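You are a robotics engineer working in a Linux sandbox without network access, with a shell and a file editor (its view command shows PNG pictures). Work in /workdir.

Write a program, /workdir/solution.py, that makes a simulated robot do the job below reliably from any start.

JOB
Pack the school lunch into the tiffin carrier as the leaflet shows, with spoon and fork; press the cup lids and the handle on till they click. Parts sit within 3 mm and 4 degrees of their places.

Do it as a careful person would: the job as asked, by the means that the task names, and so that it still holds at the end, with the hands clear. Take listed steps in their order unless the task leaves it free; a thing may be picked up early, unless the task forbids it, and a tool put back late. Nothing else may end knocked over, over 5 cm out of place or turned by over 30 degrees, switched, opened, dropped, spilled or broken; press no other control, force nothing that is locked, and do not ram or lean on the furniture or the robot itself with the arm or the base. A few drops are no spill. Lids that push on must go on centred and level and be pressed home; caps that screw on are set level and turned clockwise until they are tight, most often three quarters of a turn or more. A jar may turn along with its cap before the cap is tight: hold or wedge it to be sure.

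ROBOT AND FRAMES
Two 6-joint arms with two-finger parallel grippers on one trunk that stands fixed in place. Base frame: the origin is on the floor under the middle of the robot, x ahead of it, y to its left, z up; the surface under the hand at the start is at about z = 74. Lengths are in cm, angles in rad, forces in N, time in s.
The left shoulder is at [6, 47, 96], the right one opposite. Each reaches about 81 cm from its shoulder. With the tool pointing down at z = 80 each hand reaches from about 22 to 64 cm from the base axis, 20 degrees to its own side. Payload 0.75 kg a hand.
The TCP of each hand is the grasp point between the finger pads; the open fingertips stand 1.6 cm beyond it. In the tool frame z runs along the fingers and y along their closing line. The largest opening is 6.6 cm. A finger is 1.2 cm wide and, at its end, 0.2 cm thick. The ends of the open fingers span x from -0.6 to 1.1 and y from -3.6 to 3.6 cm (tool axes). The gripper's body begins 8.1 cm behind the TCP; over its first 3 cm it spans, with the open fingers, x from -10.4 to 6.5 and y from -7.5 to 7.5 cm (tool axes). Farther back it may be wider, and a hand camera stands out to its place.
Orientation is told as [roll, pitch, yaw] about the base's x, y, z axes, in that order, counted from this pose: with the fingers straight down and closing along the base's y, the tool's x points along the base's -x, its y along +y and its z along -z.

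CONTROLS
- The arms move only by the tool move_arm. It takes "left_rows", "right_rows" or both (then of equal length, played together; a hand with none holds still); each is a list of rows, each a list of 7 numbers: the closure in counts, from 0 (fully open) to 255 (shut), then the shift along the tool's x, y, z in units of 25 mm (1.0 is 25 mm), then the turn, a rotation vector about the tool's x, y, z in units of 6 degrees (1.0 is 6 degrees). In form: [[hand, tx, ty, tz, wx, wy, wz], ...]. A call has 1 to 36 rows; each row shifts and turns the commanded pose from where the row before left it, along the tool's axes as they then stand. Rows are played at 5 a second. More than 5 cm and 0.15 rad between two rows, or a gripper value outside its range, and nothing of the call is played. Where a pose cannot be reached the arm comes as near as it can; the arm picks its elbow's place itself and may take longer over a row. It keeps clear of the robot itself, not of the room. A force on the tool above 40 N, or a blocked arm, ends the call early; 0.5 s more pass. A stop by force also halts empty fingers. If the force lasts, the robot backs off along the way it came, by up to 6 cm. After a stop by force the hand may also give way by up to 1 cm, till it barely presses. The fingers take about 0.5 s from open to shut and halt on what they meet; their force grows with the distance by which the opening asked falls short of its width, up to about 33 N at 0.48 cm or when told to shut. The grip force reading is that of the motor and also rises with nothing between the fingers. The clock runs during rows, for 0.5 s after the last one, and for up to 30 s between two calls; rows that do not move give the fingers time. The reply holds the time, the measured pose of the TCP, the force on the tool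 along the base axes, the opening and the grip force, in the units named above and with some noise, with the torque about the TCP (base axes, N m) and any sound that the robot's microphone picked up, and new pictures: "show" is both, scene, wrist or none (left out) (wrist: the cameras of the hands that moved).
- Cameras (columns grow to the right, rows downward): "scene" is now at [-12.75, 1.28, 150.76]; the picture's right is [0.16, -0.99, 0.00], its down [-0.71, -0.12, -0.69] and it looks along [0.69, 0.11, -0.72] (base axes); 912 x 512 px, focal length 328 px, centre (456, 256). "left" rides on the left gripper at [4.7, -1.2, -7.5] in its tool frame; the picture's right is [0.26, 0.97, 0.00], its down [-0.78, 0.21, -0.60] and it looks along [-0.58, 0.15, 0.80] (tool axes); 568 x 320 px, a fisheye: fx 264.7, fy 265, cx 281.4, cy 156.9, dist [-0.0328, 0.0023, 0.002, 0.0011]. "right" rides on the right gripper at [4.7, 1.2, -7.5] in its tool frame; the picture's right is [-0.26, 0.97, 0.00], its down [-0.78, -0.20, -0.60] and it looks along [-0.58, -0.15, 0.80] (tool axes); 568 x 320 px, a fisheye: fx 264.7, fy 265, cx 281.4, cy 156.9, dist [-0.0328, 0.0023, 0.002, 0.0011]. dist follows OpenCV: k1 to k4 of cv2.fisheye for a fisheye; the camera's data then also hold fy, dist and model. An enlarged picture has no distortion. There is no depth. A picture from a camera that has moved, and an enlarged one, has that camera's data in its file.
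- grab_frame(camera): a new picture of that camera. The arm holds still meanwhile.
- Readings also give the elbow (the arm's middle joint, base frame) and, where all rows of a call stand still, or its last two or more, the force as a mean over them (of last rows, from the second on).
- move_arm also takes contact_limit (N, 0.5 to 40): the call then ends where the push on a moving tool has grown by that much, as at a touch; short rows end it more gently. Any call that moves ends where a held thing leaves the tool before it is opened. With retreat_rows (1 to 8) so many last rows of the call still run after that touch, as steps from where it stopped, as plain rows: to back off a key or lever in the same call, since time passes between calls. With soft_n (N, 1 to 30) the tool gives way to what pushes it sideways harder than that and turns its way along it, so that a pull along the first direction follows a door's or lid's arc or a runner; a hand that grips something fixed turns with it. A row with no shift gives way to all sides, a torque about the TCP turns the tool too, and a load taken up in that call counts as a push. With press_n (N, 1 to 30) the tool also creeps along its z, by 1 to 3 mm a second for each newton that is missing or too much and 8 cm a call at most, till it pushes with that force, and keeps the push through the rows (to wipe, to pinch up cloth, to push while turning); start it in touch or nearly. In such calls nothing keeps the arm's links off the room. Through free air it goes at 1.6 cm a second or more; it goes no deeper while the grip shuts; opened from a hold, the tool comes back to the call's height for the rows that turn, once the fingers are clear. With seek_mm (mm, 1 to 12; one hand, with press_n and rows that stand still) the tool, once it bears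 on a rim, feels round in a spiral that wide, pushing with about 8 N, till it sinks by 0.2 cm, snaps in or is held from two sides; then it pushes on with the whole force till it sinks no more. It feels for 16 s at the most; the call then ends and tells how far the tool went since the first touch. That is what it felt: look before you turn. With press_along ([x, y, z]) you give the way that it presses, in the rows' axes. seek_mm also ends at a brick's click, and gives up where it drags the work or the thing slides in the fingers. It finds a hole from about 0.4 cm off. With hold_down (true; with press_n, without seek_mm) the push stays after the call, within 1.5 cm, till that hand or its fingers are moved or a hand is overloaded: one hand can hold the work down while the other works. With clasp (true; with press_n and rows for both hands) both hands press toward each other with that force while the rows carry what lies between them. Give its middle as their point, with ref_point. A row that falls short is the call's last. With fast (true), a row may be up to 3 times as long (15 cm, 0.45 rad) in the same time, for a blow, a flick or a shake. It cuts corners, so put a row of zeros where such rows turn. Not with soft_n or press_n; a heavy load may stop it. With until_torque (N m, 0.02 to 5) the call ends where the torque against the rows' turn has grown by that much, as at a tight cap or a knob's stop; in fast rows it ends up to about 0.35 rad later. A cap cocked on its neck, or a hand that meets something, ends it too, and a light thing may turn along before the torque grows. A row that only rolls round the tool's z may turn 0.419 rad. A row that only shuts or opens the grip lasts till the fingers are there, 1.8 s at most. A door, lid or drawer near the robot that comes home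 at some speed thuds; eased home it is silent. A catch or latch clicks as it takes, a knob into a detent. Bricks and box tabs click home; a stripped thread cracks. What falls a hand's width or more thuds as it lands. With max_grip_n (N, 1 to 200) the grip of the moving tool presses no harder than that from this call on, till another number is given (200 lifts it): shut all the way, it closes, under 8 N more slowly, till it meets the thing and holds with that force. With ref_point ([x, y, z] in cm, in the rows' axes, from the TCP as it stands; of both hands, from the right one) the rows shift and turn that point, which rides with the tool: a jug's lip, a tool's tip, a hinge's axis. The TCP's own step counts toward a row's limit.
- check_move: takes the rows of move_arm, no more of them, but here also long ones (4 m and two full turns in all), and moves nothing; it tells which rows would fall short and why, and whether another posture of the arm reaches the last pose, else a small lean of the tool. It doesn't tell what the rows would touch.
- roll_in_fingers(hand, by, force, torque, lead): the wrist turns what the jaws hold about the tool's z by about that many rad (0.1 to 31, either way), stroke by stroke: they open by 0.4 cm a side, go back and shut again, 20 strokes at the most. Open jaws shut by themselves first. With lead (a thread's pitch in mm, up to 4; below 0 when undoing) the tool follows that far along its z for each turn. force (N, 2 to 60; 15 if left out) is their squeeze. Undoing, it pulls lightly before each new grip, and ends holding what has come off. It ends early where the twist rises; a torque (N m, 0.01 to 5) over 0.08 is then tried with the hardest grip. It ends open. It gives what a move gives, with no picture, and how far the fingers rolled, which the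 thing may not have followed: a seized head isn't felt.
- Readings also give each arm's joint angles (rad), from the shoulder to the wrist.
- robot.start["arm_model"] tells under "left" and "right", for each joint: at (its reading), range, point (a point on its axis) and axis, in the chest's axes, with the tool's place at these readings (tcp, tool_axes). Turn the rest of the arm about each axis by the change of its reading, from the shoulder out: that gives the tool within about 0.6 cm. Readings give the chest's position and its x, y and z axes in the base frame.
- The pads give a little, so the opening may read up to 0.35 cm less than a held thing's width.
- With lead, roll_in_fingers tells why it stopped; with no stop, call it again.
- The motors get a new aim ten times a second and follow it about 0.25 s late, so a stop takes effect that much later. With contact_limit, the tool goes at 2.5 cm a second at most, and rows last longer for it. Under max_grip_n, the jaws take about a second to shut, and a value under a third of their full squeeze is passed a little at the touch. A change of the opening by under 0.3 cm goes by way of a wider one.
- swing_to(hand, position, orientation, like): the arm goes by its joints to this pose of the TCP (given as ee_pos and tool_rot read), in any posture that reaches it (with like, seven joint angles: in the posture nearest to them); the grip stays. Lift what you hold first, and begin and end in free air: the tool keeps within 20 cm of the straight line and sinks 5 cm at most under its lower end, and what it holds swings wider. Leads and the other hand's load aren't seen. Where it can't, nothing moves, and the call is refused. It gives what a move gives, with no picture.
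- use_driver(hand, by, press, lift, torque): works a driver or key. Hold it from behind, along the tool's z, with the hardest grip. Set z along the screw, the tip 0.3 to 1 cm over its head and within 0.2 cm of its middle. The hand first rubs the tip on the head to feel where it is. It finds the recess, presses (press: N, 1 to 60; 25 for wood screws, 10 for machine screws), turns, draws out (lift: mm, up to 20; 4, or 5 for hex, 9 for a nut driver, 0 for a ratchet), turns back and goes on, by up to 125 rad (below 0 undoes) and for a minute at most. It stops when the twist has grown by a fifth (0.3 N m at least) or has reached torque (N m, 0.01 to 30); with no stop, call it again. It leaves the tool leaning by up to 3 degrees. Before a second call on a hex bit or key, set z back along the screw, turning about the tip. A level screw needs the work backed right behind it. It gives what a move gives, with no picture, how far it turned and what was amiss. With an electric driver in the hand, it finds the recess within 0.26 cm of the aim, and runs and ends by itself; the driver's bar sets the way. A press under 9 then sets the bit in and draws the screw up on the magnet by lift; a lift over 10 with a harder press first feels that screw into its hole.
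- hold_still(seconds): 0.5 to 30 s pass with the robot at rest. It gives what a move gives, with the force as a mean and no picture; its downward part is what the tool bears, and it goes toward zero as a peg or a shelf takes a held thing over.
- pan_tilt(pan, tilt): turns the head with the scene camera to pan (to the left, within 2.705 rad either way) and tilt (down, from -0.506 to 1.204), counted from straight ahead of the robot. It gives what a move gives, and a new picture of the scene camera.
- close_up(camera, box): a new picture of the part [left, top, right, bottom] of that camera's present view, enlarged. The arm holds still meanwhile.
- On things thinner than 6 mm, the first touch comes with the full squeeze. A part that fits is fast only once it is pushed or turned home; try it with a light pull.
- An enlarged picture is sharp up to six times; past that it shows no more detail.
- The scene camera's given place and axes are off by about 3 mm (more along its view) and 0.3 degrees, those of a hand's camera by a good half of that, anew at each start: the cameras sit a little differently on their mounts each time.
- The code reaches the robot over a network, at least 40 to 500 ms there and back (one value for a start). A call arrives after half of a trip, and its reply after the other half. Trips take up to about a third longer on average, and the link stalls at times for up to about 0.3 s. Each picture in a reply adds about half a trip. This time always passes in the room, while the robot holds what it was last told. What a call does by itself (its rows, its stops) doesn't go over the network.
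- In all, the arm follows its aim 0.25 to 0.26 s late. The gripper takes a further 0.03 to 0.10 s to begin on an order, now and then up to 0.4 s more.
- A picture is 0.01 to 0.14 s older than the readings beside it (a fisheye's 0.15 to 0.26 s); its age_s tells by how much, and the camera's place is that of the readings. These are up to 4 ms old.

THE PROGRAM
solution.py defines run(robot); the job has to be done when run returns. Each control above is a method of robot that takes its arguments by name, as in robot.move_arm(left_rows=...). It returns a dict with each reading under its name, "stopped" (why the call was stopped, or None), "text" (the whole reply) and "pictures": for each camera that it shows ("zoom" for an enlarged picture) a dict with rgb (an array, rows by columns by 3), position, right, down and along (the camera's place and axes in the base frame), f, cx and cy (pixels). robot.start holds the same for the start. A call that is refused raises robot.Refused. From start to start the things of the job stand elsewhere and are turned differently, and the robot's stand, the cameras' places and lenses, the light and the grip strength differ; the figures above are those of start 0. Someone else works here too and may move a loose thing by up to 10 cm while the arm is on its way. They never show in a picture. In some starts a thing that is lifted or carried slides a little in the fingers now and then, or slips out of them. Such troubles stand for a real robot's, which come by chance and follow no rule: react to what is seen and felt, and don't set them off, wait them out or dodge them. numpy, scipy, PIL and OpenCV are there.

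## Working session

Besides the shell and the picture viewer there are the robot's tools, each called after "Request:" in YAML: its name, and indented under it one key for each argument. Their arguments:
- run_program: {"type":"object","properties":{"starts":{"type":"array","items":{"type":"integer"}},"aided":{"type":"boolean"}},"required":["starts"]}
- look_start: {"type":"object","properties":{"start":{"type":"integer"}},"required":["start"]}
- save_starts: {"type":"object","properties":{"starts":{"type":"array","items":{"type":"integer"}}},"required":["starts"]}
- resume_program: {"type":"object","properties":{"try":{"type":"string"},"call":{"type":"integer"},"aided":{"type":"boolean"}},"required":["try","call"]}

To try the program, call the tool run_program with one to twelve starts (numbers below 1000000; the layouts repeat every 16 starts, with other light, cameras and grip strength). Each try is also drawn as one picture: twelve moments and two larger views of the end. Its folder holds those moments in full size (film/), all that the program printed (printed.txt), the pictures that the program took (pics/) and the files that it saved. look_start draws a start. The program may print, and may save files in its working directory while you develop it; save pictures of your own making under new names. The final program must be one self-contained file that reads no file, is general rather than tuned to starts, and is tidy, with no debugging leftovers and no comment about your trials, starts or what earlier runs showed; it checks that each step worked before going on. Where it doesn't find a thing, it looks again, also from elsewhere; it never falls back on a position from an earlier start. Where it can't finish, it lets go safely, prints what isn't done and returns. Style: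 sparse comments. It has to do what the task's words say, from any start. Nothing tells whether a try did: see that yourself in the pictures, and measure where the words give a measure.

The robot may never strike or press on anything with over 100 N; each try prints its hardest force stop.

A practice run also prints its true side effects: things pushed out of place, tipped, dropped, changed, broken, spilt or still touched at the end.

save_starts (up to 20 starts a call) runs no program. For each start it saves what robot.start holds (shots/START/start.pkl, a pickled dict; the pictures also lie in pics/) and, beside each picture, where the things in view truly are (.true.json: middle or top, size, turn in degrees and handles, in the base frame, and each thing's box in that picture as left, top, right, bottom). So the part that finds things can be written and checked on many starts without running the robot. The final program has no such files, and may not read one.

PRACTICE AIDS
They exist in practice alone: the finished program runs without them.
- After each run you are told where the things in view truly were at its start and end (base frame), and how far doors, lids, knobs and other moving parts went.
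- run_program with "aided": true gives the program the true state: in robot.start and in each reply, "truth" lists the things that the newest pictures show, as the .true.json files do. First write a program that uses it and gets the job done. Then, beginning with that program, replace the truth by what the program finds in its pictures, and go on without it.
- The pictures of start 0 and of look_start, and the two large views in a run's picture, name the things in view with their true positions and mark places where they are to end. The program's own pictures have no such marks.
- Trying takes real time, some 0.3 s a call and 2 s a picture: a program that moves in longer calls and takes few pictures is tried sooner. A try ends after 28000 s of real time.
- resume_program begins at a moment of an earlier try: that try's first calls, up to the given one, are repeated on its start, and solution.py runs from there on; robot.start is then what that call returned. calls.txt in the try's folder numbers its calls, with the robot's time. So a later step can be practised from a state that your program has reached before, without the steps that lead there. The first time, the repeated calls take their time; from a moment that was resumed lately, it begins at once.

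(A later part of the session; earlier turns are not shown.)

Request:
run_program:
  starts: [112,113,114,115,116,117,118]

```text
start 112: the program ran to its end; ended at 1125 s after 632 calls; force stops 0; side effects: none; picture: runs/035_start112/film.png
truly, at the start (base frame, cm): tiffin carrier frame middle [52.9, 22.5, 83.8], turned -90.0 degrees; noodle tin middle [58.3, 38.6, 76.8], turned 89.0 degrees; plain tin middle [59.6, 55.2, 76.8], turned 147.0 degrees; divided tin middle [57.4, 5.4, 76.8], turned 107.0 degrees; tiffin carrier lid middle [52.3, -9.4, 75.4], turned 86.0 degrees; boiled egg half middle [42.3, 47.2, 75.3], turned -154.0 degrees; boiled egg half middle [42.4, 39.2, 75.3], turned 56.0 degrees; sweet rice fritter middle [40.0, 62.6, 75.4], turned 105.0 degrees; sweet rice fritter middle [41.2, 20.4, 75.4], turned 0.0 degrees; sweet rice fritter middle [46.5, 58.2, 75.4], turned -89.0 degrees; sweet rice fritter middle [30.4, 59.8, 75.4], turned -15.0 degrees; stew cup middle [42.8, 11.4, 75.5], turned 167.0 degrees; sauce cup middle [45.2, 4.6, 75.5], turned 92.0 degrees; tiffin spoon middle [31.1, -9.3, 81.1], turned -105.0 degrees; tiffin fork middle [37.3, -11.0, 81.1], turned -105.0 degrees; carrier handle middle [33.8, 23.4, 76.4], turned -90.0 degrees
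truly, at the end (base frame, cm): tiffin carrier frame middle [53.0, 22.5, 83.8], turned -89.0 degrees; noodle tin middle [53.0, 22.5, 77.2], turned 168.0 degrees; plain tin middle [53.0, 22.5, 82.2], turned 70.0 degrees; divided tin middle [53.1, 22.5, 87.2], turned 92.0 degrees; tiffin carrier lid middle [53.1, 22.5, 90.8], turned 127.0 degrees; stew cup middle [53.0, 25.2, 81.7], turned -73.0 degrees; tiffin spoon middle [52.8, 30.2, 89.0], turned -89.0 degrees; tiffin fork middle [52.8, 14.9, 89.0], turned -89.0 degrees; carrier handle middle [53.0, 22.5, 94.7], turned 91.0 degrees; teal cup lid middle [52.9, 19.8, 83.0], turned 141.0 degrees; fine-holed die middle [34.4, -33.9, 76.3], turned 90.0 degrees; threaded spindle middle [34.4, -50.0, 79.6], turned 90.0 degrees; wide-holed die middle [34.4, -42.1, 76.3], turned 90.0 degrees; star die middle [34.4, -25.7, 76.3], turned 90.0 degrees; wooden die board middle [34.4, -37.5, 75.8], turned -90.0 degrees; brass thumb nut middle [42.4, -31.5, 74.7], turned 90.0 degrees
The lunch is packed.

start 113: the program ran to its end; ended at 1174 s after 606 calls; force stops 0; side effects: none; picture: runs/035_start113/film.png
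truly, at the start (base frame, cm): tiffin carrier frame middle [52.9, 22.5, 83.8], turned -90.0 degrees; noodle tin middle [57.8, 38.8, 76.8], turned 85.0 degrees; plain tin middle [58.9, 55.3, 76.8], turned 63.0 degrees; divided tin middle [57.9, 5.5, 76.8], turned 110.0 degrees; tiffin carrier lid middle [58.0, -11.4, 75.4], turned 94.0 degrees; boiled egg half middle [32.4, 29.3, 75.0], turned -40.0 degrees; boiled egg half middle [41.7, 30.6, 75.0], turned 130.0 degrees; sweet rice fritter middle [35.5, 60.1, 75.4], turned -78.0 degrees; sweet rice fritter middle [29.1, 46.6, 75.4], turned 128.0 degrees; sweet rice fritter middle [45.5, 59.2, 75.4], turned -29.0 degrees; sweet rice fritter middle [42.7, 23.8, 75.4], turned -112.0 degrees; stew cup middle [37.7, 4.9, 75.5], turned 55.0 degrees; sauce cup middle [40.6, 16.8, 75.5], turned 106.0 degrees; tiffin spoon middle [31.7, -7.3, 81.1], turned -99.0 degrees; tiffin fork middle [38.1, -8.4, 81.1], turned -99.0 degrees; carrier handle middle [62.5, 22.2, 76.4], turned 81.0 degrees
truly, at the end (base frame, cm): tiffin carrier frame middle [52.9, 22.5, 83.8], turned -90.0 degrees; noodle tin middle [53.0, 22.5, 77.2], turned -25.0 degrees; plain tin middle [53.0, 22.5, 82.2], turned -18.0 degrees; divided tin middle [52.9, 22.6, 87.2], turned 90.0 degrees; tiffin carrier lid middle [52.9, 22.6, 90.8], turned 163.0 degrees; tiffin spoon middle [53.0, 30.0, 89.0], turned 84.0 degrees; tiffin fork middle [52.6, 14.9, 89.0], turned -91.0 degrees; carrier handle middle [52.9, 22.5, 94.7], turned 90.0 degrees; fine-holed die middle [34.4, -33.9, 76.3], turned 90.0 degrees; threaded spindle middle [34.4, -50.0, 79.6], turned 90.0 degrees; star die middle [34.4, -25.7, 76.3], turned 90.0 degrees; wide-holed die middle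 [34.4, -42.1, 76.3], turned 90.0 degrees; wooden die board middle [34.4, -37.5, 75.8], turned -90.0 degrees; brass thumb nut middle [42.4, -31.5, 74.7], turned 90.0 degrees; rice dough roll middle [45.9, -22.0, 77.1], turned 90.0 degrees; three-legged press stand middle [53.9, -37.5, 78.7], turned -90.0 degrees
Trying again: something has been moved.
The lunch is packed.

start 114: the program ran to its end; ended at 891 s after 472 calls; force stops 0; side effects: fritter on the floor; picture: runs/035_start114/film.png
truly, at the start (base frame, cm): tiffin carrier frame middle [52.9, 22.5, 83.8], turned -90.0 degrees; noodle tin middle [55.1, 38.8, 76.8], turned 94.0 degrees; plain tin middle [57.8, 54.4, 76.8], turned 83.0 degrees; divided tin middle [56.4, 6.0, 76.8], turned 104.0 degrees; tiffin carrier lid middle [59.3, -10.5, 75.4], turned 102.0 degrees; boiled egg half middle [34.5, 38.4, 75.3], turned -90.0 degrees; boiled egg half middle [35.9, 48.8, 75.3], turned -148.0 degrees; sweet rice fritter middle [31.1, 25.8, 75.4], turned -62.0 degrees; sweet rice fritter middle [29.2, 42.3, 75.6], turned 97.0 degrees; sweet rice fritter middle [32.7, 60.1, 75.4], turned -64.0 degrees; sweet rice fritter middle [63.2, 20.8, 75.4], turned -119.0 degrees; stew cup middle [42.6, 10.4, 75.5], turned 68.0 degrees; sauce cup middle [43.8, -0.3, 75.5], turned 78.0 degrees; tiffin spoon middle [35.0, -11.7, 81.1], turned -88.0 degrees; tiffin fork middle [41.4, -11.6, 81.1], turned -88.0 degrees; carrier handle middle [41.7, 22.0, 76.4], turned -100.0 degrees
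truly, at the end (base frame, cm): tiffin carrier frame middle [52.9, 22.5, 83.8], turned -90.0 degrees; noodle tin middle [53.0, 22.5, 77.2], turned 177.0 degrees; plain tin middle [52.9, 22.4, 82.2], turned 0.0 degrees; divided tin middle [52.9, 22.5, 87.2], turned 87.0 degrees; tiffin carrier lid middle [59.3, -10.5, 75.4], turned 102.0 degrees; sweet rice fritter middle [31.1, 25.8, 75.4], turned -62.0 degrees; sweet rice fritter middle [54.8, 20.3, 86.6], turned -158.0 degrees; sweet rice fritter middle [32.7, 60.1, 75.4], turned -64.0 degrees; tiffin spoon middle [35.0, -11.7, 81.1], turned -88.0 degrees; tiffin fork middle [41.4, -11.6, 81.1], turned -88.0 degrees; carrier handle middle [41.7, 22.0, 76.4], turned -100.0 degrees; fine-holed die middle [34.4, -33.9, 76.3], turned 90.0 degrees; threaded spindle middle [34.4, -50.0, 79.6], turned 90.0 degrees; wide-holed die middle [34.4, -42.1, 76.3], turned 90.0 degrees; star die middle [34.4, -25.7, 76.3], turned 90.0 degrees; wooden die board middle [34.4, -37.5, 75.8], turned -90.0 degrees
Trying again: the left arm was stopped: stopped in row 8 (left hand): the held thing left the tool; the commanded pose is now the measured one.
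Stopping: I can't find: fritter.
Not packed: fritter, fritter, fritter, lid, handle, spoon, fork.

start 115: the program ran to its end; ended at 1064 s after 597 calls; force stops 0; side effects: none; picture: runs/035_start115/film.png
truly, at the start (base frame, cm): tiffin carrier frame middle [52.9, 22.5, 83.8], turned -90.0 degrees; noodle tin middle [59.4, 38.7, 76.8], turned 89.0 degrees; plain tin middle [56.0, 53.4, 76.8], turned 98.0 degrees; divided tin middle [59.1, 5.7, 76.8], turned 106.0 degrees; tiffin carrier lid middle [59.4, -10.9, 75.4], turned 88.0 degrees; boiled egg half middle [30.5, 30.1, 75.0], turned -145.0 degrees; boiled egg half middle [47.3, 34.9, 75.0], turned -93.0 degrees; sweet rice fritter middle [28.8, 44.6, 75.4], turned 18.0 degrees; sweet rice fritter middle [32.6, 38.1, 75.9], turned 105.0 degrees; sweet rice fritter middle [37.8, 48.5, 75.8], turned -54.0 degrees; sweet rice fritter middle [32.5, 60.0, 75.4], turned -30.0 degrees; stew cup middle [32.7, 2.2, 75.5], turned -165.0 degrees; sauce cup middle [44.4, 5.8, 75.5], turned 37.0 degrees; tiffin spoon middle [34.7, -8.1, 81.1], turned -89.0 degrees; tiffin fork middle [41.1, -8.0, 81.1], turned -89.0 degrees; carrier handle middle [40.6, 23.2, 76.4], turned 85.0 degrees
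truly, at the end (base frame, cm): tiffin carrier frame middle [52.9, 22.5, 83.8], turned -90.0 degrees; noodle tin middle [52.9, 22.5, 77.2], turned 161.0 degrees; plain tin middle [52.9, 22.6, 82.2], turned 8.0 degrees; divided tin middle [52.9, 22.6, 87.2], turned 92.0 degrees; tiffin carrier lid middle [52.9, 22.6, 90.8], turned 149.0 degrees; stew cup middle [52.8, 25.3, 81.7], turned -34.0 degrees; tiffin spoon middle [52.9, 30.3, 89.0], turned -90.0 degrees; tiffin fork middle [52.7, 14.8, 89.0], turned -90.0 degrees; carrier handle middle [52.9, 22.5, 94.7], turned -90.0 degrees; fine-holed die middle [34.4, -33.9, 76.3], turned 90.0 degrees; threaded spindle middle [34.4, -50.0, 79.6], turned 90.0 degrees; wide-holed die middle [34.4, -42.1, 76.3], turned 90.0 degrees; star die middle [34.4, -25.7, 76.3], turned 90.0 degrees; wooden die board middle [34.4, -37.5, 75.8], turned -90.0 degrees; brass thumb nut middle [42.4, -31.5, 74.7], turned 90.0 degrees; rice dough roll middle [45.9, -22.0, 77.1], turned 90.0 degrees
The lunch is packed.

start 116: the program ran to its end; ended at 1472 s after 751 calls; force stops 0; side effects: none; picture: runs/035_start116/film.png
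truly, at the start (base frame, cm): tiffin carrier frame middle [52.9, 22.5, 83.8], turned -90.0 degrees; noodle tin middle [59.8, 40.2, 76.8], turned 87.0 degrees; plain tin middle [53.7, 55.7, 76.8], turned 93.0 degrees; divided tin middle [61.1, 5.1, 76.8], turned 102.0 degrees; tiffin carrier lid middle [50.0, -10.0, 75.4], turned 91.0 degrees; boiled egg half middle [48.9, 38.9, 75.0], turned 88.0 degrees; boiled egg half middle [29.5, 26.8, 75.0], turned -84.0 degrees; sweet rice fritter middle [34.5, 53.3, 75.8], turned -73.0 degrees; sweet rice fritter middle [43.7, 28.9, 75.4], turned -165.0 degrees; sweet rice fritter middle [40.6, 57.3, 75.6], turned -60.0 degrees; sweet rice fritter middle [29.1, 35.5, 75.4], turned -84.0 degrees; stew cup middle [39.2, 12.3, 75.5], turned -173.0 degrees; sauce cup middle [32.7, 3.8, 75.5], turned -47.0 degrees; tiffin spoon middle [33.5, -7.8, 81.1], turned -72.0 degrees; tiffin fork middle [39.6, -5.8, 81.1], turned -72.0 degrees; carrier handle middle [36.6, 25.3, 76.4], turned 73.0 degrees
truly, at the end (base frame, cm): tiffin carrier frame middle [52.8, 22.5, 83.8], turned -90.0 degrees; noodle tin middle [52.9, 22.5, 77.2], turned 18.0 degrees; plain tin middle [52.9, 22.5, 82.2], turned 0.0 degrees; divided tin middle [52.8, 22.5, 87.2], turned 92.0 degrees; tiffin carrier lid middle [52.7, 22.6, 90.8], turned 132.0 degrees; tiffin spoon middle [52.8, 30.1, 89.0], turned -90.0 degrees; tiffin fork middle [52.9, 14.9, 89.0], turned -90.0 degrees; carrier handle middle [52.8, 22.5, 94.7], turned 91.0 degrees; fine-holed die middle [34.4, -33.9, 76.3], turned 90.0 degrees; threaded spindle middle [34.4, -50.0, 79.6], turned 90.0 degrees; wide-holed die middle [34.4, -42.1, 76.3], turned 90.0 degrees; star die middle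 [34.4, -25.7, 76.3], turned 90.0 degrees; wooden die board middle [34.4, -37.5, 75.8], turned -90.0 degrees; brass thumb nut middle [42.4, -31.5, 74.7], turned 90.0 degrees; rice dough roll middle [45.9, -22.0, 77.1], turned 90.0 degrees; three-legged press stand middle [53.8, -37.5, 78.7], turned -90.0 degrees
Trying again: the cup lid is not where it was.
Trying again: the left arm was stopped: stopped in row 8 (left hand): the held thing left the tool; the commanded pose is now the measured one.
The lunch is packed.

start 117: the program ran to its end; ended at 995 s after 646 calls; force stops 0; side effects: none; picture: runs/035_start117/film.png
truly, at the start (base frame, cm): tiffin carrier frame middle [57.6, 27.2, 83.8], turned 175.0 degrees; noodle tin middle [57.9, 43.5, 76.8], turned -84.0 degrees; plain tin middle [60.1, 59.4, 76.8], turned 1.0 degrees; divided tin middle [55.6, 11.2, 76.8], turned 114.0 degrees; tiffin carrier lid middle [52.7, -4.5, 75.4], turned 95.0 degrees; boiled egg half middle [36.4, 58.3, 75.3], turned -5.0 degrees; boiled egg half middle [39.3, 51.2, 75.3], turned 98.0 degrees; sweet rice fritter middle [29.2, 57.5, 75.6], turned 84.0 degrees; sweet rice fritter middle [34.2, 27.3, 75.4], turned -70.0 degrees; sweet rice fritter middle [31.5, 35.3, 75.4], turned -62.0 degrees; sweet rice fritter middle [48.1, 42.5, 75.4], turned 95.0 degrees; stew cup middle [40.9, 18.9, 75.5], turned 89.0 degrees; sauce cup middle [43.6, 6.4, 75.5], turned 90.0 degrees; tiffin spoon middle [35.7, -2.4, 81.1], turned -104.0 degrees; tiffin fork middle [41.9, -4.0, 81.1], turned -104.0 degrees; carrier handle middle [43.2, 30.6, 76.4], turned -63.0 degrees
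truly, at the end (base frame, cm): tiffin carrier frame middle [57.9, 27.1, 83.8], turned 175.0 degrees; noodle tin middle [58.0, 27.1, 77.2], turned -88.0 degrees; plain tin middle [58.0, 27.1, 82.2], turned -45.0 degrees; divided tin middle [57.9, 27.1, 87.2], turned 176.0 degrees; tiffin carrier lid middle [58.0, 27.1, 90.8], turned 90.0 degrees; tiffin spoon middle [41.7, 28.0, 74.2], turned 0.0 degrees; tiffin fork middle [41.9, -4.0, 81.1], turned -105.0 degrees; carrier handle middle [57.9, 27.1, 94.7], turned -5.0 degrees; threaded spindle middle [34.4, -45.0, 79.6], turned 90.0 degrees; wide-holed die middle [34.4, -37.1, 76.3], turned 90.0 degrees; fine-holed die middle [34.4, -28.9, 76.3], turned 90.0 degrees; wooden die board middle [34.4, -32.5, 75.8], turned -90.0 degrees; star die middle [34.4, -20.7, 76.3], turned 90.0 degrees; brass thumb nut middle [42.4, -26.5, 74.7], turned 90.0 degrees; press crank middle [43.4, -47.4, 76.5], turned -90.0 degrees; three-legged press stand middle [53.8, -32.5, 78.7], turned -90.0 degrees
Trying again: the egg is not between the fingers.
Trying again: something has been moved.
Trying again: the spoon has slid in the fingers.
Stopping: the spoon is out of reach.
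Not packed: spoon, fork.

start 118: the program ran to its end; ended at 969 s after 580 calls; force stops 0; side effects: none; picture: runs/035_start118/film.png
truly, at the start (base frame, cm): tiffin carrier frame middle [53.6, 23.1, 83.8], turned -88.0 degrees; noodle tin middle [60.4, 39.4, 76.8], turned 90.0 degrees; plain tin middle [52.9, 53.4, 76.8], turned 91.0 degrees; divided tin middle [57.9, 5.5, 76.8], turned 110.0 degrees; tiffin carrier lid middle [52.4, -9.0, 75.4], turned 90.0 degrees; boiled egg half middle [41.1, 10.1, 75.0], turned 167.0 degrees; boiled egg half middle [37.2, 38.0, 75.3], turned -179.0 degrees; sweet rice fritter middle [32.0, 25.1, 75.4], turned -6.0 degrees; sweet rice fritter middle [38.7, 44.6, 75.8], turned 49.0 degrees; sweet rice fritter middle [32.6, 60.4, 75.4], turned -36.0 degrees; sweet rice fritter middle [39.0, 51.7, 75.8], turned -73.0 degrees; stew cup middle [45.9, 2.7, 75.5], turned 66.0 degrees; sauce cup middle [33.4, -16.2, 75.5], turned -153.0 degrees; tiffin spoon middle [34.2, -8.2, 81.1], turned -90.0 degrees; tiffin fork middle [40.6, -8.2, 81.1], turned -90.0 degrees; carrier handle middle [39.6, 23.1, 76.4], turned -84.0 degrees
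truly, at the end (base frame, cm): tiffin carrier frame middle [53.6, 23.0, 83.8], turned -88.0 degrees; noodle tin middle [53.6, 23.0, 77.2], turned 172.0 degrees; plain tin middle [53.6, 22.9, 82.2], turned 13.0 degrees; divided tin middle [53.5, 23.0, 87.2], turned 93.0 degrees; tiffin carrier lid middle [53.6, 23.1, 90.8], turned 133.0 degrees; sweet rice fritter middle [51.5, 20.7, 86.6], turned -20.0 degrees; tiffin spoon middle [53.4, 30.8, 89.0], turned -88.0 degrees; tiffin fork middle [53.9, 15.3, 89.0], turned -88.0 degrees; carrier handle middle [53.6, 23.0, 94.7], turned -88.0 degrees; fine-holed die middle [34.4, -33.9, 76.3], turned 90.0 degrees; threaded spindle middle [34.4, -50.0, 79.6], turned 90.0 degrees; wide-holed die middle [34.4, -42.1, 76.3], turned 90.0 degrees; star die middle [34.4, -25.7, 76.3], turned 90.0 degrees; wooden die board middle [34.4, -37.5, 75.8], turned -90.0 degrees; brass thumb nut middle [42.4, -31.5, 74.7], turned 90.0 degrees; rice dough roll middle [45.9, -22.0, 77.1], turned 90.0 degrees
The lunch is packed.
```

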